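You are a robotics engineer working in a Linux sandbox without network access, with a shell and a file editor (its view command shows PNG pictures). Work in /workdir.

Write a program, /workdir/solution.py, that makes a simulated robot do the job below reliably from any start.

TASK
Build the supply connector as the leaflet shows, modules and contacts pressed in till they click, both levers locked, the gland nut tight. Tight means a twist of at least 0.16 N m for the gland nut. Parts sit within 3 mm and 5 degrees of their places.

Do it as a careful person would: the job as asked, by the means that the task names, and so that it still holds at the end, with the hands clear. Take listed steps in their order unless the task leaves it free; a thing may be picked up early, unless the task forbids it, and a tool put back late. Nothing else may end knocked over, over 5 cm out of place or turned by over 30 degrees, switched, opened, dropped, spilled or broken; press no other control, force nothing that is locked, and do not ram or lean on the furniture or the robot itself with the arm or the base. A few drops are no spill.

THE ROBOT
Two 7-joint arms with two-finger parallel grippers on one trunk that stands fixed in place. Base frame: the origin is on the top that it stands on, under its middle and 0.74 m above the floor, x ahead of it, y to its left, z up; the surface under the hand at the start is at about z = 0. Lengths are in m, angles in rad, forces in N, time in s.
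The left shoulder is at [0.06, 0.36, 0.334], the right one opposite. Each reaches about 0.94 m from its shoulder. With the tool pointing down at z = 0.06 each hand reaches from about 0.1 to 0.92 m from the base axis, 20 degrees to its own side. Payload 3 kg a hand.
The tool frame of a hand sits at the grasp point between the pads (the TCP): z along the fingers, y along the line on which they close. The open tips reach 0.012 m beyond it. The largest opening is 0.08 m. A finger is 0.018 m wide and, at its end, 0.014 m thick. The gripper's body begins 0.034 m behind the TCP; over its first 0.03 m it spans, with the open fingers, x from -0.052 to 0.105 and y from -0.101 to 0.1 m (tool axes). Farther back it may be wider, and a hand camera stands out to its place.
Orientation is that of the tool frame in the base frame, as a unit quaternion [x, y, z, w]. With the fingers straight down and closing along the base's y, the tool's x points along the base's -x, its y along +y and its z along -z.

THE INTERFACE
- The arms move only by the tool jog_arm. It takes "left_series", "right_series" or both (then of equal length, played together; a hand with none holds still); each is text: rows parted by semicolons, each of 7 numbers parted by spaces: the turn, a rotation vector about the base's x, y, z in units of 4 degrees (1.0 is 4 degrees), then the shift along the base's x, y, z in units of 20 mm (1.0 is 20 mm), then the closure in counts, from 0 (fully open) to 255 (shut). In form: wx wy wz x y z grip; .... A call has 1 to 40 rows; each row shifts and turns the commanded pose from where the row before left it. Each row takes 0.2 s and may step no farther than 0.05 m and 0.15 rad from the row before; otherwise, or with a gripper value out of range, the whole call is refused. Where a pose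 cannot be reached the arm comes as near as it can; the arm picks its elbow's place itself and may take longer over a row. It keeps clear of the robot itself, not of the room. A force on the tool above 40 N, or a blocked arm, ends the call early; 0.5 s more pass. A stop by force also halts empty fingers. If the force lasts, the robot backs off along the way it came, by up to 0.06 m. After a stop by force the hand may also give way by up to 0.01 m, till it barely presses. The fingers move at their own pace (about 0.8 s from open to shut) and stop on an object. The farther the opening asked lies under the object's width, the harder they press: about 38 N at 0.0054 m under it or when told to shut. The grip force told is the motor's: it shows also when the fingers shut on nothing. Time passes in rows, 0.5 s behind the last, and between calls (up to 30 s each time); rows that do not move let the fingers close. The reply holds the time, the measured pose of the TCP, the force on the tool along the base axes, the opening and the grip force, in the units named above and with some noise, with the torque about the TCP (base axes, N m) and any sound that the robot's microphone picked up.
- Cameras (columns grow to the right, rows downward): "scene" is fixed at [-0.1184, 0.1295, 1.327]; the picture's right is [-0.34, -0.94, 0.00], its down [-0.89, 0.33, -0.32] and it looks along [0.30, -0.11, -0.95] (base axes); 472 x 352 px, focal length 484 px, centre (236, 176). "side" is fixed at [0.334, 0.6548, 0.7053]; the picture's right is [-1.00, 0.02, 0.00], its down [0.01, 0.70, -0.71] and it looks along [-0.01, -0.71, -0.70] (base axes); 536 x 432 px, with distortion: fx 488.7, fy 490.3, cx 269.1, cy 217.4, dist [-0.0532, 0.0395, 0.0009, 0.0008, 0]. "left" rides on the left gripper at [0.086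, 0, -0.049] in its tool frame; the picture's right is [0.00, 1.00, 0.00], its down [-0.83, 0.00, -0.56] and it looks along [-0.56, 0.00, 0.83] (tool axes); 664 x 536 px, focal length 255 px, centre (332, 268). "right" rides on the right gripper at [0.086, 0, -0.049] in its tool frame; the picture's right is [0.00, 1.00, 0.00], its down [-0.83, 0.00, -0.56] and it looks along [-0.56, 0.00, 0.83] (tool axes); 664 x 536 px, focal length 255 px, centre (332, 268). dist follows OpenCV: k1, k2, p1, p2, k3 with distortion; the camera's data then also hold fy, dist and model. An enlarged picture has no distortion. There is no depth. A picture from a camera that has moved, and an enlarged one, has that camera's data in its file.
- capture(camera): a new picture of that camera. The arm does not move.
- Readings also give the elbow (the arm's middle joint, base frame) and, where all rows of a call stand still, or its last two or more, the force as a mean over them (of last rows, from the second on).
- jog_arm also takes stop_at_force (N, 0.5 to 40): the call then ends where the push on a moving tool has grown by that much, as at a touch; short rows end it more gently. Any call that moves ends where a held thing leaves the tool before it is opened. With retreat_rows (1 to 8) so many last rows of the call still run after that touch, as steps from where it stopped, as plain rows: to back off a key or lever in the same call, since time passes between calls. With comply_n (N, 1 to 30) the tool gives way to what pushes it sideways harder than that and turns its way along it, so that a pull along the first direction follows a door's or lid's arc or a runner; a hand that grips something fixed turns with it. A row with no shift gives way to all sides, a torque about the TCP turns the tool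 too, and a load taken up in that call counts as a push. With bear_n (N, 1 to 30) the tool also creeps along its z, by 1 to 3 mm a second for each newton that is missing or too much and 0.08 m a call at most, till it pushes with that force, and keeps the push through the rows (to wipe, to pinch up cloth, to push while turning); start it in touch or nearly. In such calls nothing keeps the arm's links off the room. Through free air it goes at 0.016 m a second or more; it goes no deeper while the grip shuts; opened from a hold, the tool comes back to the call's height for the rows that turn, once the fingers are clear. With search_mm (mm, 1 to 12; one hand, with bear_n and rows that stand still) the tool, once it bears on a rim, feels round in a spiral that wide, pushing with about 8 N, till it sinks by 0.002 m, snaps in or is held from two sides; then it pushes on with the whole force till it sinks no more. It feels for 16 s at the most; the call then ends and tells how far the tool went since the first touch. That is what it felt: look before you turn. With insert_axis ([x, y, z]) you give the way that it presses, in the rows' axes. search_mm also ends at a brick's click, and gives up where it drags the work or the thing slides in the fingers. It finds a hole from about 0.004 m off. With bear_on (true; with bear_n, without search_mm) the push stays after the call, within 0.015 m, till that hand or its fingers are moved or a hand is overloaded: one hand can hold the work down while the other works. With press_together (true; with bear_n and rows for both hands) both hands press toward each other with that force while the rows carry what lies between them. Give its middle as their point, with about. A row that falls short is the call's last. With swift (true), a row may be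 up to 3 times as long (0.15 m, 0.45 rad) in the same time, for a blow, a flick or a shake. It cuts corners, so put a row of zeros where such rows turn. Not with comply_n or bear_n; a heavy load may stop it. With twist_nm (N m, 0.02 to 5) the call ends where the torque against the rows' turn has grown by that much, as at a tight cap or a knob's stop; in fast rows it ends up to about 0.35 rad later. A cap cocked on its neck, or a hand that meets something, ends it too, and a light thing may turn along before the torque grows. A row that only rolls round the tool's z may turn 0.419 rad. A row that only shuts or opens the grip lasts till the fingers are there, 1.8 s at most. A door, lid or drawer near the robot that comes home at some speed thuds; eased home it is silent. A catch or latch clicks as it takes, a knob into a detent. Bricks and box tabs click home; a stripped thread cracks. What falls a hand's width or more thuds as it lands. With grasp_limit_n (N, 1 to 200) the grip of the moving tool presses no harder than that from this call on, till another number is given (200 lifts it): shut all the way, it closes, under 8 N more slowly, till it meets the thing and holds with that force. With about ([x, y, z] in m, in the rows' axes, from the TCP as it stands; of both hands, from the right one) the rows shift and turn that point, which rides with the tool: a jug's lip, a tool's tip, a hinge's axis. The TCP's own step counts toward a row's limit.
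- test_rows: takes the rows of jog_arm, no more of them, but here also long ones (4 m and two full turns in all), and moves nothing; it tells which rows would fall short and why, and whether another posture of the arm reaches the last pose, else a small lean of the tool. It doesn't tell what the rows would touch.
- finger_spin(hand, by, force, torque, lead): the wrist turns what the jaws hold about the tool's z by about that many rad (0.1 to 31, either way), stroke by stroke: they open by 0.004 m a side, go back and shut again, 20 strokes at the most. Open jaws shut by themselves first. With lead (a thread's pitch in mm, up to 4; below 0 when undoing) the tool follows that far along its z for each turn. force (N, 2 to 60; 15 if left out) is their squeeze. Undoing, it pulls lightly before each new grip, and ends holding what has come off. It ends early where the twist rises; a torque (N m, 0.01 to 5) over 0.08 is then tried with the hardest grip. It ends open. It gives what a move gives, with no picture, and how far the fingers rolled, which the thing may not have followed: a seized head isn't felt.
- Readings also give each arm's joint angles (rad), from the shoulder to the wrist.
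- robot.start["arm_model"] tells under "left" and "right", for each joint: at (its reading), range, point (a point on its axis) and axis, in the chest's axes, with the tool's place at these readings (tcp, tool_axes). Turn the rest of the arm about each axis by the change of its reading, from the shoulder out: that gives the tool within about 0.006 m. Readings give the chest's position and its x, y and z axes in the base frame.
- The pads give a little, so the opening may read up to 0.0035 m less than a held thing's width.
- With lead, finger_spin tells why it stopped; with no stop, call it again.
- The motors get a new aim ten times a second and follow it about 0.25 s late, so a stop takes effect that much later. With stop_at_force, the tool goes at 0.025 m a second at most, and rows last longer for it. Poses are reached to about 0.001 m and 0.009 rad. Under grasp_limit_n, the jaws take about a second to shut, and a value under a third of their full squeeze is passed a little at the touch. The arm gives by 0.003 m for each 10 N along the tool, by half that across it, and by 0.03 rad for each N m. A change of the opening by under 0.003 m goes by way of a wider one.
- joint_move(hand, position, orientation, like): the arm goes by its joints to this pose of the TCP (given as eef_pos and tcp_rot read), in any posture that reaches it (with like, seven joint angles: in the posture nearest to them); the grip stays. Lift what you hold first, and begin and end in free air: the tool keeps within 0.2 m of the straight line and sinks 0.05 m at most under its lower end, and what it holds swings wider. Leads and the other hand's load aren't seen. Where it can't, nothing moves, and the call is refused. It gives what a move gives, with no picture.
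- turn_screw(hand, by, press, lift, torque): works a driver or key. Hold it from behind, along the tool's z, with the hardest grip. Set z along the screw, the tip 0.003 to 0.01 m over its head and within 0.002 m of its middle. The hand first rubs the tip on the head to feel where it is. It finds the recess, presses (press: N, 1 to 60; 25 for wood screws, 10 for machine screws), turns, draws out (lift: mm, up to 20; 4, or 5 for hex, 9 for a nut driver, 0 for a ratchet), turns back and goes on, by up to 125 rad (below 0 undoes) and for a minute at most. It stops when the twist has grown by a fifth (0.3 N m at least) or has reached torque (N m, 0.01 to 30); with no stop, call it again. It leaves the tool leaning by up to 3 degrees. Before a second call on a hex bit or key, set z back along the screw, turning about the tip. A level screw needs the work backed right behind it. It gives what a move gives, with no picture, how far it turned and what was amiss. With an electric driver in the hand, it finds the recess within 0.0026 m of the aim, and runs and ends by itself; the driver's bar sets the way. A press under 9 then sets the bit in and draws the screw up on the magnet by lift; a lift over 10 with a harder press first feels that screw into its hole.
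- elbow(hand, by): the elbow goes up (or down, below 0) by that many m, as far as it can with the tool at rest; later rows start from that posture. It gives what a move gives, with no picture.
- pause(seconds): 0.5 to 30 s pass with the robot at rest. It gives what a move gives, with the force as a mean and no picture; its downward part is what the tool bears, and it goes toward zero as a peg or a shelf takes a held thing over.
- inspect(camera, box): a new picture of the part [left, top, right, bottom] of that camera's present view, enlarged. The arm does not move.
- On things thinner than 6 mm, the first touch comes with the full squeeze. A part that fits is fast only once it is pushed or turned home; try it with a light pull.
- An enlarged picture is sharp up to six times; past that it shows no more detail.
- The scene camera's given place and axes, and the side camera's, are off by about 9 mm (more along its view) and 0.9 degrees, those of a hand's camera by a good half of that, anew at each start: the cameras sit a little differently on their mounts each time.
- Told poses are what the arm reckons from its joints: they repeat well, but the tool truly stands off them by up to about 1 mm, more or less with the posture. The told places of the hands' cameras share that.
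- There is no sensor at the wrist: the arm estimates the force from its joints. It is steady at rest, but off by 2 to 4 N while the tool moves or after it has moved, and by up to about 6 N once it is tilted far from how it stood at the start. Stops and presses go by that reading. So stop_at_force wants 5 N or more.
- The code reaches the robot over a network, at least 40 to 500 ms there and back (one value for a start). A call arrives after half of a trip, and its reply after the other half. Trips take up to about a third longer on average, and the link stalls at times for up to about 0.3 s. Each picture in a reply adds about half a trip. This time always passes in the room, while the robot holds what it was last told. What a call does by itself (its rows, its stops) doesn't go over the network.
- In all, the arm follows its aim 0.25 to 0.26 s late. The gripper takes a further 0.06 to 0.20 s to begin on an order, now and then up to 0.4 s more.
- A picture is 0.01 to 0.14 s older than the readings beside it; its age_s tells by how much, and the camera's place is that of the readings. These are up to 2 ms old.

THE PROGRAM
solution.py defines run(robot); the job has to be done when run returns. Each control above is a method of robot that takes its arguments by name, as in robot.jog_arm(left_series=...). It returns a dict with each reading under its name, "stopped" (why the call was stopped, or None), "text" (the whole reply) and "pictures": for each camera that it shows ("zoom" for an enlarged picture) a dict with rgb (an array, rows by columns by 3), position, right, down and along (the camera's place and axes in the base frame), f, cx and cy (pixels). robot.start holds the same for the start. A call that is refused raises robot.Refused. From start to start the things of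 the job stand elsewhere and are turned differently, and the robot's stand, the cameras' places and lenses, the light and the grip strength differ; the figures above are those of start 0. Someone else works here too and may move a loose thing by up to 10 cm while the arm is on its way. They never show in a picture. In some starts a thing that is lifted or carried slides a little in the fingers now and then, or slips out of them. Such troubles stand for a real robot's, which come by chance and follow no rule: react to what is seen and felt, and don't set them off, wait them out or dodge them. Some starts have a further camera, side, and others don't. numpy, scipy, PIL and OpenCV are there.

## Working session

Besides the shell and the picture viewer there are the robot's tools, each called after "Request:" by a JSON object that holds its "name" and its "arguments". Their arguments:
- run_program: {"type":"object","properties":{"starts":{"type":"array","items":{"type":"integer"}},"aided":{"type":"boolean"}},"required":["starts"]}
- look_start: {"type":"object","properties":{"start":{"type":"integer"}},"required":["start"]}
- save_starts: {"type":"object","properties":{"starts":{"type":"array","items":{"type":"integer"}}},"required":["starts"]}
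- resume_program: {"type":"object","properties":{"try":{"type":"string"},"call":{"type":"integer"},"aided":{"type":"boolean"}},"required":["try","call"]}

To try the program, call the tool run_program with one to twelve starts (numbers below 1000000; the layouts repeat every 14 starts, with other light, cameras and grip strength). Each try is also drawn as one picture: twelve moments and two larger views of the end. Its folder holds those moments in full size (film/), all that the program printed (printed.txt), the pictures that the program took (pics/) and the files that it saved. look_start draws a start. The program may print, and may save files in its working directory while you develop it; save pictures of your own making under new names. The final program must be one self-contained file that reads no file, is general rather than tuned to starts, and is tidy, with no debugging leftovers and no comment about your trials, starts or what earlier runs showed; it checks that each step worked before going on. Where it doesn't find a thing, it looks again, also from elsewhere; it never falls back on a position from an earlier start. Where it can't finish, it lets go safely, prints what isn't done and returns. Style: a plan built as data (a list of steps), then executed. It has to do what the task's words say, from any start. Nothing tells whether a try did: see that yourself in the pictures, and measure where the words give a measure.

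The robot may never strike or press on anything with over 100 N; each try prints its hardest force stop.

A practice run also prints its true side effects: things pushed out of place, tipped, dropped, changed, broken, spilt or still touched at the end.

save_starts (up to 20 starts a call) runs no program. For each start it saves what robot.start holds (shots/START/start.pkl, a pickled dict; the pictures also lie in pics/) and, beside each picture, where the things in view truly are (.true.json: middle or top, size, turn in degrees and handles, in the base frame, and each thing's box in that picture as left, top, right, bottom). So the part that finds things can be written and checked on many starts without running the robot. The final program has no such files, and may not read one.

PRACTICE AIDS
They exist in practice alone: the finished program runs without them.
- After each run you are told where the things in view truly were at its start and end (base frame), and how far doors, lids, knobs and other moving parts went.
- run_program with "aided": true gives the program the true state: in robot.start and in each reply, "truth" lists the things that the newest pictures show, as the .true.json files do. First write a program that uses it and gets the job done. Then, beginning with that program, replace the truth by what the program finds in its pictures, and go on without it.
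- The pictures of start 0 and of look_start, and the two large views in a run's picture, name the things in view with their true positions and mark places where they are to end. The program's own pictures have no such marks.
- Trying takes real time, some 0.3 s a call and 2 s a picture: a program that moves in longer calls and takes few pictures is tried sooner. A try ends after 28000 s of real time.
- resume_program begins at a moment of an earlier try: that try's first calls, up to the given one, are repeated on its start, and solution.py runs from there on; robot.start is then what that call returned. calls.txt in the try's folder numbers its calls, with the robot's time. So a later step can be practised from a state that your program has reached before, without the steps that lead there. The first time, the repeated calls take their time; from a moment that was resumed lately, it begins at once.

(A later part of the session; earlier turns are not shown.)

```bash
cd /workdir && cat src/a_head.py src/c_parts.py src/d_sight.py
```

```text
"""Builds the supply connector shown on the leaflet with a two-armed robot.

The hand cameras are calibrated on the housing, the bench is surveyed, and the
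plan (PLAN, at the end) is carried out step by step. Every part is found by
fitting its shape to the edges in the pictures, is looked at again in the
fingers before it is fitted, and is checked in its place afterwards.
Lengths are in m, angles in rad, unless a name or a comment says otherwise.
"""
from dataclasses import dataclass, field
from functools import cache
from itertools import product

import cv2
import numpy as np
from scipy import ndimage
from scipy.optimize import least_squares, linear_sum_assignment
from scipy.spatial.transform import Rotation

MM = 1e-3
DEG = np.pi / 180
X, Y, Z = np.eye(3)
HANDS = ("left", "right")


class Trouble(Exception):
    """A try did not work; the step may be tried again."""


class Lost(Trouble):
    """A part is no longer where it was thought to be."""


# ---------------------------------------------------------------- geometry

def rot(axis, angle):
    """Rotation matrices about a unit axis, for one angle or an array of them."""
    cross = np.cross(np.eye(3), axis)
    angle = np.asarray(angle, float)[..., None, None]
    return np.eye(3) + np.sin(angle) * cross + (1 - np.cos(angle)) * (cross @ cross)


def turn(vector):
    return Rotation.from_rotvec(vector).as_matrix()


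def turn_of(matrix):
    return Rotation.from_matrix(matrix).as_rotvec()


def unit(vector):
    return vector / np.maximum(np.linalg.norm(vector, axis=-1, keepdims=True), 1e-12)


def angle_between(a, b):
    return float(np.arccos(np.clip(unit(a) @ unit(b), -1, 1)))


@dataclass
class Pose:
    p: np.ndarray = field(default_factory=lambda: np.zeros(3))
    R: np.ndarray = field(default_factory=lambda: np.eye(3))

    def __post_init__(self):
        self.p = np.array(self.p, float)

    def __mul__(self, other):
        return Pose(self.p + self.R @ other.p, self.R @ other.R)

    def __call__(self, points):
        return np.asarray(points) @ self.R.T + self.p

    def inv(self):
        return Pose(-self.R.T @ self.p, self.R.T)

    def shifted(self, shift):
        return Pose(self.p + shift, self.R)

    def turned(self, vector, about):
        return Pose(about + turn(vector) @ (self.p - about), turn(vector) @ self.R)

    def gap(self, other):
        """Distance and angle to another pose."""
        return np.linalg.norm(self.p - other.p), np.linalg.norm(turn_of(self.R @ other.R.T))


def pointing_down(yaw, lean=0.0, roll=0.0):
    """Tool axes with the fingers down; lean is about the closing line, roll across it."""
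    return rot(Z, yaw) @ rot(Y, np.pi + lean) @ rot(X, roll)


class Solids:
    """Boxes and upright cylinders, each with a pose and half sizes."""

    def __init__(self, items=()):
        self.items = list(items)
        self.p = np.array([pose.p for pose, _, _ in self.items]).reshape(-1, 3)
        self.R = np.array([pose.R for pose, _, _ in self.items]).reshape(-1, 3, 3)
        self.half = np.array([half for _, half, _ in self.items]).reshape(-1, 3)
        self.round = np.array([is_round for _, _, is_round in self.items], bool)

    def __add__(self, other):
        return Solids(self.items + other.items)

    def placed(self, pose):
        return Solids((pose * own, half, is_round) for own, half, is_round in self.items)

    def distance(self, points, horizon=np.inf):
        """Signed distance of each point to the nearest solid, exact up to the horizon."""
        flat = points.reshape(-1, 3)
        nearest = np.full(len(flat), horizon)
        reach = np.abs(self.R * self.half[:, None]).sum(2) + horizon
        close = ((self.p + reach > flat.min(0, initial=np.inf)) & (self.p - reach < flat.max(0, initial=-np.inf))).all(1)
        for p, R, half, is_round, extent in zip(*(values[close] for values in (self.p, self.R, self.half, self.round, reach))):
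            near = np.flatnonzero(np.abs(flat[:, 2] - p[2]) < extent[2])
            near = near[(np.abs(flat[near, :2] - p[:2]) < extent[:2]).all(1)]
            if not len(near):
                continue
            local = (flat[near] - p) @ R
            excess = np.abs(local) - half
            if is_round:
                excess = np.c_[np.hypot(local[:, 0], local[:, 1]) - half[0], excess[:, 2]]
            gap = np.linalg.norm(np.maximum(excess, 0), axis=1) + np.minimum(excess.max(1), 0)
            nearest[near] = np.minimum(nearest[near], gap)
        return nearest.reshape(points.shape[:-1])

    def hide(self, points, eye, shrink=0.3 * MM):
        """Whether a solid lies between each point and the eye."""
        half = self.half[:, None] - shrink
        start = (eye - self.p)[:, None] @ self.R
        ray = (points - eye) @ self.R + 1e-12
        one, other = (-half - start) / ray, (half - start) / ray
        enter, leave = np.minimum(one, other).max(2), np.maximum(one, other).min(2)
        if self.round.any():
            k = self.round
            a, b = (ray[k, :, :2] ** 2).sum(2), (ray[k, :, :2] * start[k, :, :2]).sum(2)
            root = np.sqrt(np.maximum(b * b - a * ((start[k, :, :2] ** 2).sum(2) - half[k, :, 0] ** 2), 0))
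            enter[k], leave[k] = np.maximum(enter[k], (-b - root) / a), np.minimum(leave[k], (-b + root) / a)
        return ((enter < leave) & (enter < 1) & (leave > 0)).any(0)

    def lowest(self):
        slant = np.abs(self.R[:, 2])
        across = np.where(self.round, self.half[:, 0] * np.hypot(slant[:, 0], slant[:, 1]), (slant * self.half)[:, :2].sum(1))
        return (self.p[:, 2] - across - slant[:, 2] * self.half[:, 2]).min()

    def near_line(self, a, b, width):
        """The solids that may come within a width of the line from a to b."""
        along = np.clip((self.p - a) @ (b - a) / max((b - a) @ (b - a), 1e-12), 0, 1)
        gap = np.linalg.norm(a + along[:, None] * (b - a) - self.p, axis=1) - np.linalg.norm(self.half, axis=1)
        return Solids(item for item, is_near in zip(self.items, gap < width) if is_near)


def block(x, y, z):
    """A box from its extents in mm; a single number stands for plus and minus that."""
    low, high = np.array([e if np.ndim(e) else (-e, e) for e in (x, y, z)], float).T * MM
    return Solids([(Pose((low + high) / 2), (high - low) / 2, False)])


def post(radius, z, at=(0, 0)):
    """An upright cylinder, in mm."""
    centre = np.array([*at, (z[0] + z[1]) / 2]) * MM
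    return Solids([(Pose(centre), np.array([radius, radius, (z[1] - z[0]) / 2]) * MM, True)])


# ------------------------------------------------------------------- parts
# Every part has its origin in the middle of its foot and the housing's axes
# when it is fitted: x across the housing, y along it towards the red key.

def outline(x, y, z):
    """The four level edges of a rectangle, in mm."""
    (x0, x1), (y0, y1) = (e if np.ndim(e) else (-e, e) for e in (x, y))
    corners = np.array([[x0, y0, z], [x1, y0, z], [x1, y1, z], [x0, y1, z]])
    return np.stack([corners, np.roll(corners, -1, 0)], 1) * MM


def uprights(lower, upper):
    return np.stack([lower[:, 0], upper[:, 0]], 1)


def cuboid(x, y, z):
    lower, upper = outline(x, y, z[0]), outline(x, y, z[1])
    return np.r_[lower, upper, uprights(lower, upper)]


def polygon(radius, z, sides=24, at=(0, 0), phase=0.0):
    angles = phase + np.arange(sides) * 2 * np.pi / sides
    corners = np.c_[at[0] + radius * np.cos(angles), at[1] + radius * np.sin(angles), np.full(sides, z)]
    return np.stack([corners, np.roll(corners, -1, 0)], 1) * MM


def walls(outer, inner, z):
    """Four boxes that enclose an opening; outer and inner are half sizes in mm."""
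    boxes = Solids()
    for sign in (-1, 1):
        boxes += block(sorted((sign * inner[0], sign * outer[0])), outer[1], z)
        boxes += block(outer[0], sorted((sign * inner[1], sign * outer[1])), z)
    return boxes


@dataclass
class Shape:
    solids: Solids
    edges: np.ndarray
    barrels: tuple = ()     # (radius, z0, z1) in mm of round walls, whose outline depends on the view
    symmetry: int = 2       # how many turns about z leave it the same; 0 for round

    def __post_init__(self):
        corners = self.edges.reshape(-1, 3)
        self.middle = (corners.min(0) + corners.max(0)) / 2
        self.radius = np.linalg.norm(corners - self.middle, axis=1).max()
        points = np.concatenate([np.linspace(a, b, int(np.linalg.norm(b - a) / 0.015) + 2) for a, b in self.edges])
        self.skin = points[np.unique(np.round(points / (8 * MM)), axis=0, return_index=True)[1]]

    def narrowed(self, share):
        scale = np.array([share, 1, 1])
        solids = Solids((Pose(pose.p * scale), half * scale, False) for pose, half, _ in self.solids.items)
        return Shape(solids, self.edges * scale)

    def lines(self, eye):
        """The edges and the outlines of the round walls as seen from a point, in the part's own axes."""
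        lines = [self.edges]
        for radius, *heights in self.barrels:
            spread = np.arccos(min(1, radius * MM / max(np.hypot(*eye[:2]), MM)))
            for angle in np.arctan2(eye[1], eye[0]) + np.array([-spread, spread]):
                lines.append(np.array([[[radius * np.cos(angle), radius * np.sin(angle), z] for z in heights]]) * MM)
        return np.concatenate(lines)


MODULES = ("beige module", "blue module", "black module", "green module", "orange module", "white module")
POCKET_PITCH = 20.6 * MM
HOLE_OFFSET = 7.5 * MM


def module_shape(columns=0, rows=0, bore=0.0):
    edges = [cuboid(15, 9, (0.7, 35.4)), outline(14.4, 8.4, 36)]
    for column, row in product(range(columns), range(rows)):
        edges.append(polygon(bore, 36.1, 8, (26.6 * ((column + 0.5) / columns - 0.5), 14.6 * ((row + 0.5) / rows - 0.5))))
    return Shape(block(15, 9, (0, 35.4)) + block(14.4, 8.4, (0, 36)), np.concatenate(edges))


def frame_shape():
    solids = walls((19.3, 64.8), (15.3, 60.8), (0, 16.5)) + block(19.3, 64.8, (0, 3))
    solids += walls((19.3, 64.8), (16.8, 62.3), (0, 18)) + block((-19.3, 0), (64, 72.8), (0, 18))
    edges = [cuboid(19.3, 64.8, (0, 18)), outline(16.7, 62.3, 18), cuboid((-19.3, -0.2), (64.8, 72.8), (0, 18))]
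    for y in np.arange(-2, 3) * POCKET_PITCH / MM:
        solids += block(19.3, (y - 1, y + 1), (0, 16.4))
        edges.append(outline(15.3, (y - 1, y + 1), 16.2)[::2])
    return Shape(solids, np.concatenate(edges), symmetry=1)


def housing_shape():
    solids = block(58.8, 133.8, (0, 10)) + block(60, 135, (0, 8)) + block(29, 82.6, (0, 34))
    solids += block(27, 80.6, (0, 36)) + block(22, 75, (36, 40)) + walls((23, 76.6), (20, 73.6), (36, 47.6))
    solids += block((1, 20), (65.6, 73.6), (36, 47.6)) + block(20, (-73.6, -65.6), (36, 47.6))
    edges = [outline(58.8, 133.8, 10), outline(60, 135, 0.5), outline(29, 82.6, 10), outline(29, 82.6, 34),
             outline(27, 80.6, 36), outline(23, 76.6, 47.4), outline(20, (-65.6, 73.6), 47.4),
             outline((1, 20), (65.6, 73.6), 47.5)]
    edges += [outline((-51.2, -42.4), (y - 8.7, y + 8.7), 10.1) for y in (np.arange(6) - 2.5) * 20.6]
    edges += [polygon(4.3, 10.7, 8, (x, y)) for x in (-48, 48) for y in (-120.3, 120.3)]
    return Shape(solids, np.concatenate(edges), symmetry=1)


def nut_shape():
    lower, upper = polygon(19.63, 0, 6, phase=30 * DEG), polygon(19.63, 14, 6, phase=30 * DEG)
    solids = post(16.4, (0, 22)) + post(14.5, (0, 25)) + post(11, (0, 26))
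    for sixth in range(3):
        solids += block(17, 9.8, (0, 14)).placed(Pose(R=rot(Z, sixth * 60 * DEG)))
    edges = np.r_[lower, upper, uprights(lower, upper), polygon(15.2, 24.5), polygon(6, 26, 16)]
    return Shape(solids, edges, ((16.6, 14, 21),), 6)


def hood_shape():
    solids = block(27.7, 81.2, (0, 62.6)) + block(25.2, 78.7, (0, 66)) + post(13.9, (66, 80))
    solids += block(35, (57, 63), (13, 19)) + block(35, (-63, -57), (13, 19))
    edges = np.r_[cuboid(27.7, 81.2, (0, 62.8)), outline(24.7, 78.2, 66), polygon(13.9, 80), polygon(11, 80)]
    return Shape(solids, edges, ((13.9, 67, 79),))


def rack_shape():
    solids, edges = block(20, 45, (0, 5)), [cuboid(20, 45, (0, 4.5))]
    for y in (-22, 22):
        solids += (walls((9, 9), (5.4, 5.4), (0, 17)) + block(9, 9, (0, 6))).placed(Pose(Y * y * MM))
        edges += [outline(9, (y - 9, y + 9), 17), outline(5.4, (y - 5.4, y + 5.4), 17)]
    return Shape(solids, np.concatenate(edges))


def leaflet_shape():
    sheet = Pose(R=rot(Y, 26.8 * DEG))
    lines = [[[0, -210, z], [0, 210, z]] for z in (0, 99, 188, 297)]
    lines += [[[0, y, 0], [0, y, 275]] for y in (-210, -100, 0, 100, 210)]
    solids = block((0, 6), 210, (0, 297)).placed(sheet) + block((125, 195), 210, (0, 250))
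    return Shape(solids, sheet(np.array(lines) * MM), symmetry=1)


LEVERS = {"left lever": 0.0, "right lever": np.pi}
LEVER_TRAVEL = 48 * DEG
ROLLER = Pose([0, 58 * MM, 3 * MM], rot(Y, 90 * DEG))


def lever_shape():
    """A locking lever, in the axes of the roller that is its handle."""
    arms = Solids()
    for x in ((29, 33.5), (-33.5, -29)):
        arms += block(x, (-6, 60), 7) + block(x, (0, 38), 4.5).placed(Pose([0, 52 * MM, 4 * MM], rot(X, 134 * DEG)))
    return Shape(post(7, (-30, 30)) + arms.placed(ROLLER.inv()), np.r_[polygon(7, -29, 8), polygon(7, 29, 8)],
                 ((7, -28, 28),), 1)


def lever_pose(name, angle):
    """A lever in the housing's axes, raised from its open position by an angle."""
    return Pose(R=rot(Z, LEVERS[name])) * Pose([0, 60 * MM, 23 * MM], rot(X, angle)) * ROLLER


SHAPES = {
    "housing": housing_shape(),
    "lever": lever_shape(),
    "frame": frame_shape(),
    "module": module_shape(),
    "beige module": module_shape(6, 3, 0.9),
    "blue module": module_shape(3, 1, 2.5),
    "green module": module_shape(4, 2, 1.15),
    "orange module": module_shape(3, 2, 1.55),
    "white module": module_shape(2, 1, 3.05),
    "black module": Shape(block(15, 9, (0, 36)), np.r_[cuboid(15, 9, (1, 36)), outline((2, 13), 5.5, 36),
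                                                        outline((-13, -2), 5.5, 36)]),
    "contact": Shape(post(5.5, (16, 33.2)) + post(4.5, (16, 34)) + post(4, (1, 16)) + post(2.8, (0, 16)),
                     np.r_[polygon(3.65, 34, 12), polygon(5.5, 33, 16), polygon(5.5, 16, 16), polygon(4, 1.2, 12)],
                     ((5.5, 16, 33), (4, 1.2, 16)), 0),
    "gasket": Shape(walls((28.6, 82.1), (23.4, 76.9), (0, 6)),
                    np.r_[cuboid(28.6, 82.1, (0, 6)), outline(23.4, 76.9, 4.6), outline(23.4, 76.9, 1.4)]),
    "hood": hood_shape(),
    "plug": Shape(post(9.4, (0, 23.5)), np.r_[polygon(9.4, 1.2), polygon(9.4, 22.6), polygon(8, 24)],
                  ((9.4, 2, 22),), 0),
    "nut": nut_shape(),
    "rack": rack_shape(),
    "rest": Shape(block(40, (47, 57), (0, 10)) + block(40, (-57, -47), (0, 10)) + block(6, 47, (0, 4)),
                  np.r_[cuboid(40, (47, 57), (0, 9.5)), cuboid(40, (-57, -47), (0, 9.5)), outline(6, 47, 4)[1::2]]),
    "tray": Shape(block(75, 115, (0, 4)) + walls((75, 115), (71, 111), (0, 12)),
                  np.r_[cuboid(75, 115, (0, 12)), outline(71, 111, 12), outline(71, 111, 4)]),
    "leaflet": leaflet_shape(),
}


# ------------------------------------------------------------------- sight

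class View:
    """A picture with the pose of its camera (axes: right, down, along) and what hides parts of it."""

    def __init__(self, picture, mount=None, blinds=None):
        axes = np.array([picture[key] for key in ("right", "down", "along")], float).T
        self.told = Pose(picture["position"], Rotation.from_matrix(axes).as_matrix())
        self.pose = self.told * (mount or Pose())
        self.rgb = np.ascontiguousarray(picture["rgb"])
        self.f, self.centre = picture["f"], np.array([picture["cx"], picture["cy"]]) - 0.5
        self.size = np.array(self.rgb.shape[1::-1])
        self.blinds = blinds or Solids()
        self.levels = {}

    def project(self, points):
        local = (np.asarray(points) - self.pose.p) @ self.pose.R
        return local[..., :2] / np.maximum(local[..., 2:], 1e-3) * self.f + self.centre

    def rays(self, pixels):
        flat = (np.asarray(pixels, float) - self.centre) / self.f
        return np.concatenate([flat, np.ones_like(flat[..., :1])], -1) @ self.pose.R.T

    def holds(self, points, border=2):
        pixels = self.project(points)
        return ((pixels >= border) & (pixels < self.size - 1 - border)).all(-1)

    def pixel_size(self, point):
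        return max((point - self.pose.p) @ self.pose.R[:, 2], 0.02) / self.f

    def sample(self, pixels, level=0):
        """Colours at an array of pixels, from the picture shrunk to a half so many times."""
        if level not in self.levels:
            image = cv2.GaussianBlur(self.rgb, (0, 0), 0.6)
            for _ in range(level):
                image = cv2.pyrDown(image)
            self.levels[level] = image.astype(np.float32)
        if not pixels.size:
            return np.zeros(pixels.shape[:-1] + (3,))
        grid = (pixels.reshape(len(pixels), -1, 2) / 2 ** level).astype(np.float32)
        colours = cv2.remap(self.levels[level], grid, None, cv2.INTER_LINEAR, borderMode=cv2.BORDER_REPLICATE)
        return colours.reshape(pixels.shape[:-1] + (3,))


class Marks:
    """Short pieces of a shape's edges in one view, each with the picture's edges beside it.

    Offsets across a piece count in steps of `step` pixels. `slope` tells how far
    each piece moves when the shape shifts (three numbers) and turns about its middle (three more).
    """
    STEPS = 12
    FINEST = 0.18 * MM

    def __init__(self, view, shape, pose, others, reach):
        middle = pose(shape.middle)
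        pixel = view.pixel_size(middle)
        least = max(1.0, self.FINEST / pixel)
        self.step = max(least, reach / pixel / (self.STEPS - 2))
        self.coarseness = self.step / least
        lines = pose(shape.lines(pose.inv()(view.pose.p)))
        lengths = np.linalg.norm(np.diff(view.project(lines), axis=1)[:, 0], axis=1) * (
            ((lines - view.pose.p) @ view.pose.R[:, 2]).min(1) > 0.01)
        piece = np.clip(shape.radius / pixel / 8, 4 * self.step, 12 * self.step)
        counts = np.minimum(np.ceil(lengths / piece), 60).astype(int)
        self.line = np.repeat(np.arange(len(lines)), counts)
        share = (np.arange(counts.sum()) - (np.cumsum(counts) - counts)[self.line] + 0.5) / counts[self.line]
        span = (lines[:, 1] - lines[:, 0])[self.line]
        points = lines[self.line, 0] + span * share[:, None]
        screens = shape.solids.placed(pose) + (others + view.blinds).near_line(view.pose.p, middle, shape.radius)
        seen = view.holds(points, 3 * self.step)
        self.total = max(len(points), 1)
        seen[seen] = ~screens.hide(points[seen] + unit(view.pose.p - points[seen]) * 1.5 * MM, view.pose.p)
        self.line, self.points, span = self.line[seen], points[seen], (span / counts[self.line, None])[seen]
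        self.pixels = view.project(self.points)
        along = view.project(self.points + span / 2) - view.project(self.points - span / 2)
        self.weight = np.minimum(np.linalg.norm(along, axis=1) / piece, 1)
        self.across = unit(along)[:, ::-1] * [1, -1]
        local = (self.points - view.pose.p) @ view.pose.R
        outward = np.c_[self.across, -(self.across * local[:, :2]).sum(1) / local[:, 2]]
        push = outward * view.f / self.step / local[:, 2:] @ view.pose.R.T
        self.slope = np.c_[push, np.cross(self.points - middle, push)]
        self.strength, self.offset = self.edges_beside(view, along)

    def edges_beside(self, view, along):
        """Strength (0 to 1) and exact offset of the edge at each step across each piece."""
        offsets = np.arange(-self.STEPS - 2, self.STEPS + 3)
        grid = (self.pixels[:, None, None] + np.linspace(-0.4, 0.4, 7)[:, None, None] * along[:, None, None]
                + offsets[:, None] * self.step * self.across[:, None, None])
        colours = view.sample(grid, int(np.log2(self.step) + 0.3))
        change = (colours[:, :, 2:] - colours[:, :, :-2]) / (colours[:, :, 1:-1].mean((1, 3), keepdims=True) + 40)
        contrast = np.linalg.norm(change.mean(1), axis=2)
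        doubt = np.linalg.norm(change.std(1), axis=2)[:, 1:-1] + 0.02
        before, peak, after = contrast[:, :-2], contrast[:, 1:-1], contrast[:, 2:]
        strength = (peak > before) * (peak >= after) * peak ** 2 / (peak ** 2 + (1.5 * doubt) ** 2)
        shift = 0.5 * (after - before) / np.maximum(2 * peak - before - after, 1e-6)
        return strength, offsets[2:-2] + np.clip(shift, -0.5, 0.5)


class Match:
    """The marks of several views as functions of a few common unknowns, each of the order of one."""

    def __init__(self, marks, freedoms):
        self.slope = np.concatenate([m.slope @ freedom for m, freedom in zip(marks, freedoms)])
        self.strength, self.offset, self.weight = (
            np.concatenate([getattr(m, key) for m in marks]) for key in ("strength", "offset", "weight"))

    def nearness(self, moved, blur):
        return self.strength * np.exp(-0.5 * ((self.offset - moved[:, None]) / blur) ** 2)

    def support(self, values, blur=0.8):
        """For each mark, how well an edge of the picture lies on it (0 to 1)."""
        return self.nearness(self.slope @ values, blur).max(1)

    def search(self, count):
        """Some of many values spread over the whole range that suit the pictures best."""
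        steps = np.arange(-Marks.STEPS - 1, Marks.STEPS + 1.1, 0.5)
        table = np.stack([self.nearness(np.full(len(self.weight), s), 1.0).max(1) for s in steps], 1)
        table = (table * self.weight[:, None]).astype(np.float32)
        values = np.random.default_rng(0).uniform(-1, 1, (1000 * self.slope.shape[1], self.slope.shape[1]))
        values[0] = 0
        columns = np.clip(values @ self.slope.T * 2 + len(steps) / 2, 0, len(steps) - 1).astype(int)
        scores = table[np.arange(len(table)), columns].sum(1)
        return values[np.argsort(-scores)[:count]]

    def refine(self, values, blurs=(1.5, 1.2, 1.0, 0.8, 0.7, 0.7)):
        for blur in blurs:
            near = self.nearness(self.slope @ values, blur) ** 2
            aim = (near * self.offset).sum(1) / (near.sum(1) + 1e-12)
            weight = self.weight * near.sum(1) / (near.sum(1) + 0.05) / blur ** 2
            normal = self.slope.T @ (self.slope * weight[:, None]) + np.eye(len(values))
            values = np.linalg.solve(normal, self.slope.T @ (weight * aim))
        return values

    def best(self, count):
        """The best values that differ from each other, at most so many."""
        found = sorted(map(self.refine, self.search(4 * count)), key=lambda values: -self.support(values) @ self.weight)
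        kept = []
        for values in found:
            if all(np.abs(self.slope @ (values - other)).mean() > 0.5 for other in kept):
                kept.append(values)
        return kept[:count]


def freedom(shifts=(), turns=()):
    """The ways in which a part may be off: shifts and turns as vectors, each as long as its range."""
    return np.array([[*shift, 0, 0, 0] for shift in shifts] + [[0, 0, 0, *axis] for axis in turns]).T


def on_the_level(reach, yaw):
    return freedom([X * reach, Y * reach], [Z * yaw])


def moved(pose, shape, twist):
    return pose.turned(twist[3:], pose(shape.middle)).shifted(twist[:3])


@dataclass
class Fit:
    pose: Pose
    share: float        # of the edges that should show, how much does
    amount: float       # how many pieces of edge should show

    def evidence(self):
        """How many more pieces of edge show than would by chance."""
        return (self.share - 0.3) * self.amount


def fit_shape(views, shape, pose, ways, others=Solids(), finest=0.0, guesses=1):
    """Moves a shape in the given ways until its edges lie on those of the pictures, from coarse to fine."""
    reach = 1.2 * np.linalg.norm(np.r_[ways[:3], ways[3:] * shape.radius], axis=0).max()
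    marks = [Marks(view, shape, pose, others, reach) for view in views]
    if sum(m.weight.sum() for m in marks) < 2:
        return Fit(pose, 0.0, 0.0)
    match = Match(marks, [ways] * len(marks))
    coarseness = max(m.coarseness for m in marks)
    if guesses:
        fits = [fit_shape(views, shape, moved(pose, shape, ways @ values), ways / 3, others, finest, int(coarseness > 3))
                for values in match.best(guesses)]
        return max(fits, key=lambda fit: fit.share)
    values = match.refine(np.zeros(ways.shape[1]))
    pose = moved(pose, shape, ways @ values)
    if coarseness > 1 and reach > finest:
        return fit_shape(views, shape, pose, ways / 3, others, finest, 0)
    return Fit(pose, match.support(values) @ match.weight / match.weight.sum(), match.weight.sum())


def any_way(reach, angle):
    return freedom(np.eye(3) * reach, np.eye(3) * angle)


def fit_mount(views, poses, points):
    """How a camera sits on its hand and where a level thing stands, from where it seems to be in some views."""
    seen = [view.project(pose(points)) for view, pose in zip(views, poses)]
    spread = np.r_[4 * MM, 4 * MM, 8 * MM, [0.5 * DEG] * 3, 0.02, 0.02, 0.15 * MM, 0.1]

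    def unpacked(values):
        shift, angles, place, yaw = np.split(values * spread, (3, 6, 9))
        heading = np.arctan2(*poses[0].R[1::-1, 0])
        return Pose(shift, turn(angles)), Pose(poses[0].p * [1, 1, 0] + place, rot(Z, heading + yaw[0]))

    def errors(values):
        mount, pose = unpacked(values)
        for view in views:
            view.pose = view.told * mount
        return np.concatenate([values] + [(view.project(pose(points)) - pixels).ravel()
                                          * view.pixel_size(pose.p) / (0.3 * MM) for view, pixels in zip(views, seen)])

    values = least_squares(errors, np.zeros(len(spread))).x
    return *unpacked(values), np.abs(errors(values)[len(spread):]).max() * 0.3 * MM
```

```bash
cd /workdir && cat src/f_cell.py src/e_paths.py
```

```text
# ---------------------------------------------------- the robot in its cell

WIDEST = 0.08
REST_POSTURE = np.array([0.0, -0.45, 0.0, 1.6, 0.0, 1.0, 0.0])
PAD_MIDDLE = 3.5 * MM
FINGER_TIP = 12.5 * MM
CLEAR_SIGHT = rot(Y, -16 * DEG) @ Z     # from the camera through the part of its picture that the fingers leave free


@dataclass
class Thing:
    name: str
    kind: str
    pose: Pose
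    fitted: bool = False
    width: float = 0.0      # between the fingers, as it was last taken
    squash: float = 1.0     # the share of its width that the fingers leave a soft thing

    @property
    def shape(self):
        shape = SHAPES.get(self.name, SHAPES[self.kind])
        return shape.narrowed(self.squash) if self.squash < 1 else shape

    @property
    def middle(self):
        return self.pose(self.shape.middle)

    def solids(self):
        return self.shape.solids.placed(self.pose)


def finger_solids(opening):
    half = opening / 2 / MM
    solids = block(21, 101, (-130, -34))
    for side in (-1, 1):
        solids += block(9.5, sorted((side * (half + 0.3), side * (half + 15.5))), (-8, 13))
        solids += block(11, sorted((side * (half + 4), side * (half + 26))), (-34, -6))
    return solids


class Cell:
    """The robot, what it has last been told, and what is known of the things around it."""

    def __init__(self, robot):
        self.robot, self.now, self.tools, self.clicks = robot, {}, {}, 0
        self.note(robot.start)
        self.things = {}
        self.last_seen = None       # where the part that was lost last has been
        self.searching = True
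        self.tries = 0      # how often the present step has failed
        self.mounts = {hand: Pose() for hand in HANDS}
        self.aims = {hand: self.tool(hand) for hand in HANDS}
        self.openings = {hand: WIDEST for hand in HANDS}
        self.loads = {hand: None for hand in HANDS}     # a thing and its pose in the tool's axes

    # readings

    def note(self, reply):
        self.now = {**self.now, "stopped": None, "text": "", **reply}
        self.clicks += sum("heard" in line and ("snap" in line or "click" in line) for line in self.now["text"].splitlines())
        for hand in HANDS:
            if f"{hand}_eef_pos" in reply:
                self.tools[hand] = Pose(reply[f"{hand}_eef_pos"], Rotation.from_quat(reply[f"{hand}_tcp_rot"]).as_matrix())
        return self.now

    def ask(self, control, **arguments):
        return self.note(getattr(self.robot, control)(**arguments))

    def tool(self, hand):
        return self.tools[hand]

    def joints(self, hand):
        return np.array(self.now[f"{hand}_joint angles"])

    def opening(self, hand):
        return self.now[f"{hand}_opening"]

    def force(self, hand):
        return np.array(self.now[f"{hand}_contact_force"])

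    # what is where

    @property
    def housing(self):
        return self.things["housing"].pose

    def set_housing(self, pose):
        self.things["housing"] = Thing("housing", "housing", pose, True)
        self.things.update({name: Thing(name, "lever", pose * lever_pose(name, 0), True) for name in LEVERS})

    def solids(self, without=()):
        """The things on the bench, but for some and those in the hands."""
        skipped = [*without, *(load[0] for load in self.loads.values() if load)]
        return Solids(item for thing in self.things.values() if not any(thing is other for other in skipped)
                      for item in thing.solids().items)

    def lose(self, thing, why):
        """Gives up what was known of a part's place."""
        for hand, load in self.loads.items():
            if load and load[0] is thing:
                thing.pose, self.loads[hand] = self.tool(hand) * load[1], None
        self.last_seen = thing.middle
        del self.things[thing.name]
        raise Lost(f"the {thing.name} {why}")

    def mind_load(self, hand, stopped):
        if self.loads[hand] and stopped:
            self.ask("pause", seconds=0.8)
        if self.loads[hand] and self.opening(hand) < min(4 * MM, self.loads[hand][0].width / 4):
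            self.lose(self.loads[hand][0], "slipped out of the fingers")

    def room(self):
        """The bench top, the limits of the work place, and room for whatever has not been seen yet."""
        solids = block(2000, 2000, (-500, 0))
        if "housing" in self.things:
            limits = block((520, 1500), 2000, (0, 2000)) + block(2000, (-1500, -585), (0, 2000))
            solids += limits.placed(self.housing)
        if "leaflet" not in self.things:
            solids += block((450, 1000), 1000, (0, 270))
        if self.searching:
            solids += block((-100, 1000), 1000, (0, 90))
        return solids

    def space(self, hand, without=(), other_at_rest=False):
        other = HANDS[1 - HANDS.index(hand)]
        other_arm = arm_spheres(link_frames(other, REST_POSTURE if other_at_rest else self.joints(other)))
        load = None
        if self.loads[hand]:
            thing, held = self.loads[hand]
            load = np.c_[held(thing.shape.skin), np.zeros(len(thing.shape.skin))]
        return Space(hand, self.room() + self.solids(without), other_arm, max(self.opening(hand), 0), load)

    # moves

    def jog(self, hand, poses, speed=0.12, opening=None, rest=0, **options):
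        """Straight moves through some poses; returns why the robot stopped short, if it did."""
        if opening is not None:
            self.openings[hand] = opening
        grip = round(255 * (1 - np.clip(self.openings[hand] / WIDEST, 0, 1)))
        path = [self.aims[hand], *stages([self.aims[hand], *poses], 0.2 * speed, min(0.14, 2 * speed))]
        path += path[-1:] * rest
        rows = [" ".join(f"{number:.5f}" for number in (*turn_of(b.R @ a.R.T) / (4 * DEG), *(b.p - a.p) / 0.02))
                + f" {grip}" for a, b in zip(path, path[1:])]
        for first in range(0, len(rows), 40):
            reply = self.ask("jog_arm", **{f"{hand}_series": ";".join(rows[first:first + 40])}, **options)
            self.aims[hand] = path[min(first + 40, len(rows))]
            stopped = reply["stopped"] or ("out of reach" in reply["text"] and "out of reach")
            if stopped or "bear_n" in options:
                self.aims[hand] = self.tool(hand)
            self.mind_load(hand, stopped)
            if stopped:
                return stopped
        return None

    def settle(self, hand, pose, speed=0.08, within=0.5 * MM):
        """Goes to a pose in free air and takes out what friction in the joints leaves of the way."""
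        aim = pose
        for _ in range(3):
            stopped = self.jog(hand, [aim], speed, rest=3)
            if stopped:
                raise Trouble(f"the {hand} hand was stopped: {stopped}")
            miss = pose.p - self.tool(hand).p
            if np.linalg.norm(miss[:2]) < within:
                return
            aim = aim.shifted(0.5 * miss)

    def set_fingers(self, hand, opening, **options):
        self.jog(hand, [], opening=opening, rest=1, **options)
        return self.opening(hand)

    def go(self, hand, goals):
        """Takes an arm by its joints to one of some postures (the best first), low and clear of everything."""
        space = self.space(hand)
        for headroom, tries in ((0.06, 30), (0.15, 60), (0.35, 250)):
            path = find_path(space, self.joints(hand), goals[:4], headroom, tries)
            if path:
                break
        else:
            raise Trouble(f"no free way for the {hand} arm")
        for a, b in zip([self.joints(hand), *path], path):
            for q in gentle_legs(hand, a, b):
                self.swing(hand, q)

    def swing(self, hand, q, splits=3):
        """One joint move; where the robot finds no way for it, two shorter ones."""
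        pose = Pose(*tool_frames(hand, q))
        try:
            self.ask("joint_move", hand=hand, position=pose.p.tolist(), like=q.tolist(),
                     orientation=Rotation.from_matrix(pose.R).as_quat().tolist())
        except self.robot.Refused as refusal:
            if not splits:
                raise Trouble(f"the {hand} arm cannot go there: {refusal}") from None
            self.swing(hand, (self.joints(hand) + q) / 2, splits - 1)
            self.swing(hand, q, splits - 1)
            return
        stopped = self.now["stopped"]
        self.aims[hand] = self.tool(hand) if stopped else pose
        self.mind_load(hand, stopped)
        if stopped:
            raise Trouble(f"the {hand} arm was stopped: {stopped}")

    def rest(self, hand):
        if travel(self.joints(hand), REST_POSTURE) > 0.3:
            self.go(hand, REST_POSTURE[None])

    def take_turn(self, hand):
        """Gets the other arm out of the way."""
        self.rest(HANDS[1 - HANDS.index(hand)])

    def ranked(self, hand, q, slack, start=None):
        """Postures and their costs, the handiest first."""
        cost = travel(q, self.joints(hand) if start is None else start) + 2 * (1 - slack / ROOMY) ** 2
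        return q[np.argsort(cost)], np.sort(cost)

    # pictures

    def blinds(self, hand):
        """The parts of the robot that may stand in a camera's way."""
        blinds = finger_solids(self.opening(hand)).placed(self.tool(hand)) + FEET + STAND
        for side in HANDS:
            centres = arm_spheres(link_frames(side, self.joints(side)))
            blinds += Solids((Pose(centre), np.full(3, radius), True)
                             for centre, radius, link in zip(centres, LINK_RADII, LINK_OF) if link < 5 or side != hand)
        return blinds

    def lens(self, hand):
        """The whole view of a hand's camera as it stands, to reckon with; its picture is not a new one."""
        camera = self.tool(hand) * CAMERA
        place = dict(zip(("right", "down", "along"), camera.R.T), position=camera.p)
        return View({**self.robot.start["pictures"][hand], **place}, self.mounts[hand], self.blinds(hand))

    def look(self, hand, points=None):
        """A new picture from a hand's camera, enlarged so that some points fill it."""
        lens = self.lens(hand)
        if points is None:
            picture = self.ask("capture", camera=hand)["pictures"][hand]
        else:
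            pixels = np.clip(lens.project(np.reshape(points, (-1, 3))), 0, lens.size)
            half = lens.size / 2 * np.clip((np.ptp(pixels, axis=0) / lens.size).max(), 1 / 6, 1)
            middle = np.clip((pixels.min(0) + pixels.max(0)) / 2, half, lens.size - half)
            box = [int(round(side)) for side in (*(middle - half), *(middle + half))]
            picture = self.ask("inspect", camera=hand, box=box)["pictures"]["zoom"]
        view = View(picture, self.mounts[hand], lens.blinds)
        self.tools[hand] = view.told * CAMERA.inv()
        return view

    def go_and_see(self, hand, point, eyes, yaws=np.arange(-120, 121, 40) * DEG):
        """Puts a camera at the handiest of some places, looking past the fingers at a point."""
        self.take_turn(hand)
        space, best = self.space(hand), None
        screens = self.solids() + FEET + STAND
        for eye in eyes:
            if screens.hide((point + unit(eye - point) * 0.035)[None], eye)[0]:
                continue
            for yaw in yaws:
                sight = pointing_down(yaw) @ CLEAR_SIGHT
                R = turn(unit(np.cross(sight, point - eye)) * angle_between(sight, point - eye)) @ pointing_down(yaw)
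                tool = Pose(eye - R @ CAMERA.p, R)
                if space.tool_slack(tool.p, tool.R) > 0.012:
                    q, cost = self.ranked(hand, *space.postures_along([tool]))
                    if len(q) and (best is None or cost[0] < best[0]):
                        best = cost[0], q
        if best is None:
            raise Trouble(f"the {hand} camera cannot get there")
        self.go(hand, best[1])


def eyes_round(point, distance, bearings, slants):
    """Places at a distance from a point, at some bearings and slanting from the vertical (in degrees)."""
    return [point + rot(Z, bearing * DEG) @ rot(Y, slant * DEG) @ Z * distance for bearing in bearings for slant in slants]


# ------------------------------------------------------------------- paths

JOINT_WEIGHT = np.array([1.0, 1.0, 0.8, 1.0, 0.5, 0.5, 0.3])
ROOMY = 0.03


def sphere_gap(a, radii_a, b, radii_b):
    """Smallest gap between two sets of spheres, for each of a number of postures."""
    squares = (a ** 2).sum(-1)[..., None] + (b ** 2).sum(-1)[..., None, :] - 2 * a @ np.swapaxes(b, -1, -2)
    return (np.sqrt(np.maximum(squares, 0)) - radii_a[:, None] - radii_b).min((-1, -2))


class Space:
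    """What one arm has to keep clear of. A slack is the room left beyond the safety margin, up to ROOMY."""

    def __init__(self, hand, things, other_arm, opening, load=None):
        self.hand, self.other_arm, self.opening = hand, other_arm, opening
        self.things = things
        self.load = np.zeros((0, 4)) if load is None else load

    def solid_slack(self, solids, centres, radii, margin):
        return (solids.distance(centres, radii.max(initial=0) + margin + ROOMY) - radii - margin).min(-1, initial=ROOMY)

    def tool_slack(self, p, R, opening=None, leeway=0.0):
        """The slack of the hand at some poses; where it is well below zero, it is not reckoned to the end."""
        fingers = finger_spheres(self.opening if opening is None else opening)
        whole = np.r_[HAND_SPHERES, fingers]
        rules = ((COLUMNS, whole, 34 * MM - leeway), (self.things, np.r_[fingers, self.load], 0.7 * MM),
                 (self.things, HAND_SPHERES, 3 * MM - leeway), (FEET + STAND, np.r_[whole, self.load], 6 * MM))
        slack = np.full(p.shape[:-1], ROOMY)
        R = np.broadcast_to(R, slack.shape + (3, 3))
        for solids, spheres, margin in rules:
            rows = slack > -6 * MM
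            there = self.solid_slack(solids, carried(spheres, p[rows], R[rows]), spheres[:, 3], margin)
            slack[rows] = np.minimum(slack[rows], there)
        return slack

    def arm_slack(self, q):
        centres = arm_spheres(link_frames(self.hand, q))
        links, outer, moving = (LINK_OF > 0) & (LINK_OF < 6), (LINK_OF > 1) & (LINK_OF < 6), LINK_OF > 0
        inner, far = LINK_OF < 2, LINK_OF > 4
        return np.minimum.reduce([
            self.solid_slack(self.things, centres[:, links], LINK_RADII[links], 15 * MM),
            self.solid_slack(STAND, centres[:, outer], LINK_RADII[outer], 15 * MM),
            self.solid_slack(FEET, centres[:, outer], LINK_RADII[outer], 40 * MM),
            sphere_gap(centres[:, moving], LINK_RADII[moving], self.other_arm, LINK_RADII) - 40 * MM,
            sphere_gap(centres[:, inner], LINK_RADII[inner], centres[:, far], LINK_RADII[far]) - 25 * MM,
            (joint_room(q) - 0.04) * 0.2])

    def slack(self, q):
        return np.minimum(self.arm_slack(q), self.tool_slack(*tool_frames(self.hand, q)))

    def postures_along(self, poses):
        """Postures at the last of some poses from which straight moves pass through them all, and their slack."""
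        q = postures(self.hand, poses[0], 60)
        slack = np.full(len(q), ROOMY)
        for pose in [poses[0], *stages(poses)]:
            if len(q):
                q, arrived = follow(self.hand, q, pose)
                slack = np.minimum(slack, self.arm_slack(q))
                q, slack = q[arrived & (slack > 0)], slack[arrived & (slack > 0)]
        return q, slack


def between(a, b, share):
    return Pose(a.p + (b.p - a.p) * share, turn(turn_of(b.R @ a.R.T) * share) @ a.R)


def stages(poses, shift=0.04, angle=0.3):
    """Closely spaced poses along straight moves through some poses, without the first."""
    for a, b in zip(poses, poses[1:]):
        count = int(np.ceil(max(np.divide(a.gap(b), (shift, angle)).max(), 1)))
        yield from (between(a, b, (k + 1) / count) for k in range(count))


def travel(a, b):
    return np.linalg.norm((a - b) * JOINT_WEIGHT, axis=-1)


def find_path(space, start, goals, headroom, tries=40):
    """Postures that lead by straight joint moves from the start to one of the goals, or None.

    Trees grow from both ends until they meet. The tool rises at most by the headroom above the higher end.
    """
    ends = np.r_[[start], goals]
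    end_slacks = space.slack(ends) - MM
    highest = tool_frames(space.hand, ends)[0][:, 2].max()
    ceiling = max(min(highest + headroom, 0.6), highest + 0.04)

    def free_part(a, b):
        q = np.linspace(a, b, int(np.abs(b - a).max() / 0.03) + 2)
        wanted = np.minimum((end_slacks + 0.025 * travel(q[:, None], ends)).min(1), 0.6 * ROOMY)
        free = (space.slack(q) >= wanted) & (tool_frames(space.hand, q)[0][:, 2] < ceiling)
        return (b, True) if free.all() else (q[max(free.argmin() - 3, 0)], False)

    def shortened(path):
        last = next(k for k in range(len(path) - 1, 0, -1) if k == 1 or free_part(path[0], path[k])[1])
        return [path[last]] + (shortened(path[last:]) if last < len(path) - 1 else [])

    for goal in goals:
        if free_part(start, goal)[1]:
            return [goal]
    trees = [[[start]], [[goal] for goal in goals]]
    random = np.random.default_rng(tries)
    for attempt in range(tries):
        goal = goals[random.integers(len(goals))]
        aim = start + (goal - start) * random.uniform(0.2, 0.8)
        aim = np.clip(aim + random.normal(0, 0.1 + attempt / 120, 7) / JOINT_WEIGHT ** 0.5, JOINT_LOW, JOINT_HIGH)
        if attempt % 3 < 2:
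            p, R = tool_frames(space.hand, aim)
            lifted = Pose([*p[:2], min(ceiling - 0.03, random.uniform(0.15, 0.45))], R)
            aim = np.clip(follow(space.hand, aim[None], lifted)[0][0], JOINT_LOW + 0.15, JOINT_HIGH - 0.15)
        grown = {}
        for side in (attempt % 2, 1 - attempt % 2):
            branch = min(trees[side], key=lambda path: travel(path[-1], aim))
            aim, met = free_part(branch[-1], aim)
            grown[side] = branch + [aim]
            trees[side].append(grown[side])
        if met:
            return shortened(grown[0] + grown[1][-2::-1])
    return None


def gentle_legs(hand, a, b):
    """Splits a joint move until the tool stays close to the straight line of each leg."""
    p = tool_frames(hand, np.linspace(a, b, 11))[0]
    bulge = np.linalg.norm(p - np.linspace(p[0], p[-1], 11), axis=1).max()
    if bulge < 0.06 and p[:, 2].min() > p[[0, -1], 2].min() - 0.02 and np.abs(b - a).max() < 1.6:
        return [b]
    return gentle_legs(hand, a, (a + b) / 2) + gentle_legs(hand, (a + b) / 2, b)
```

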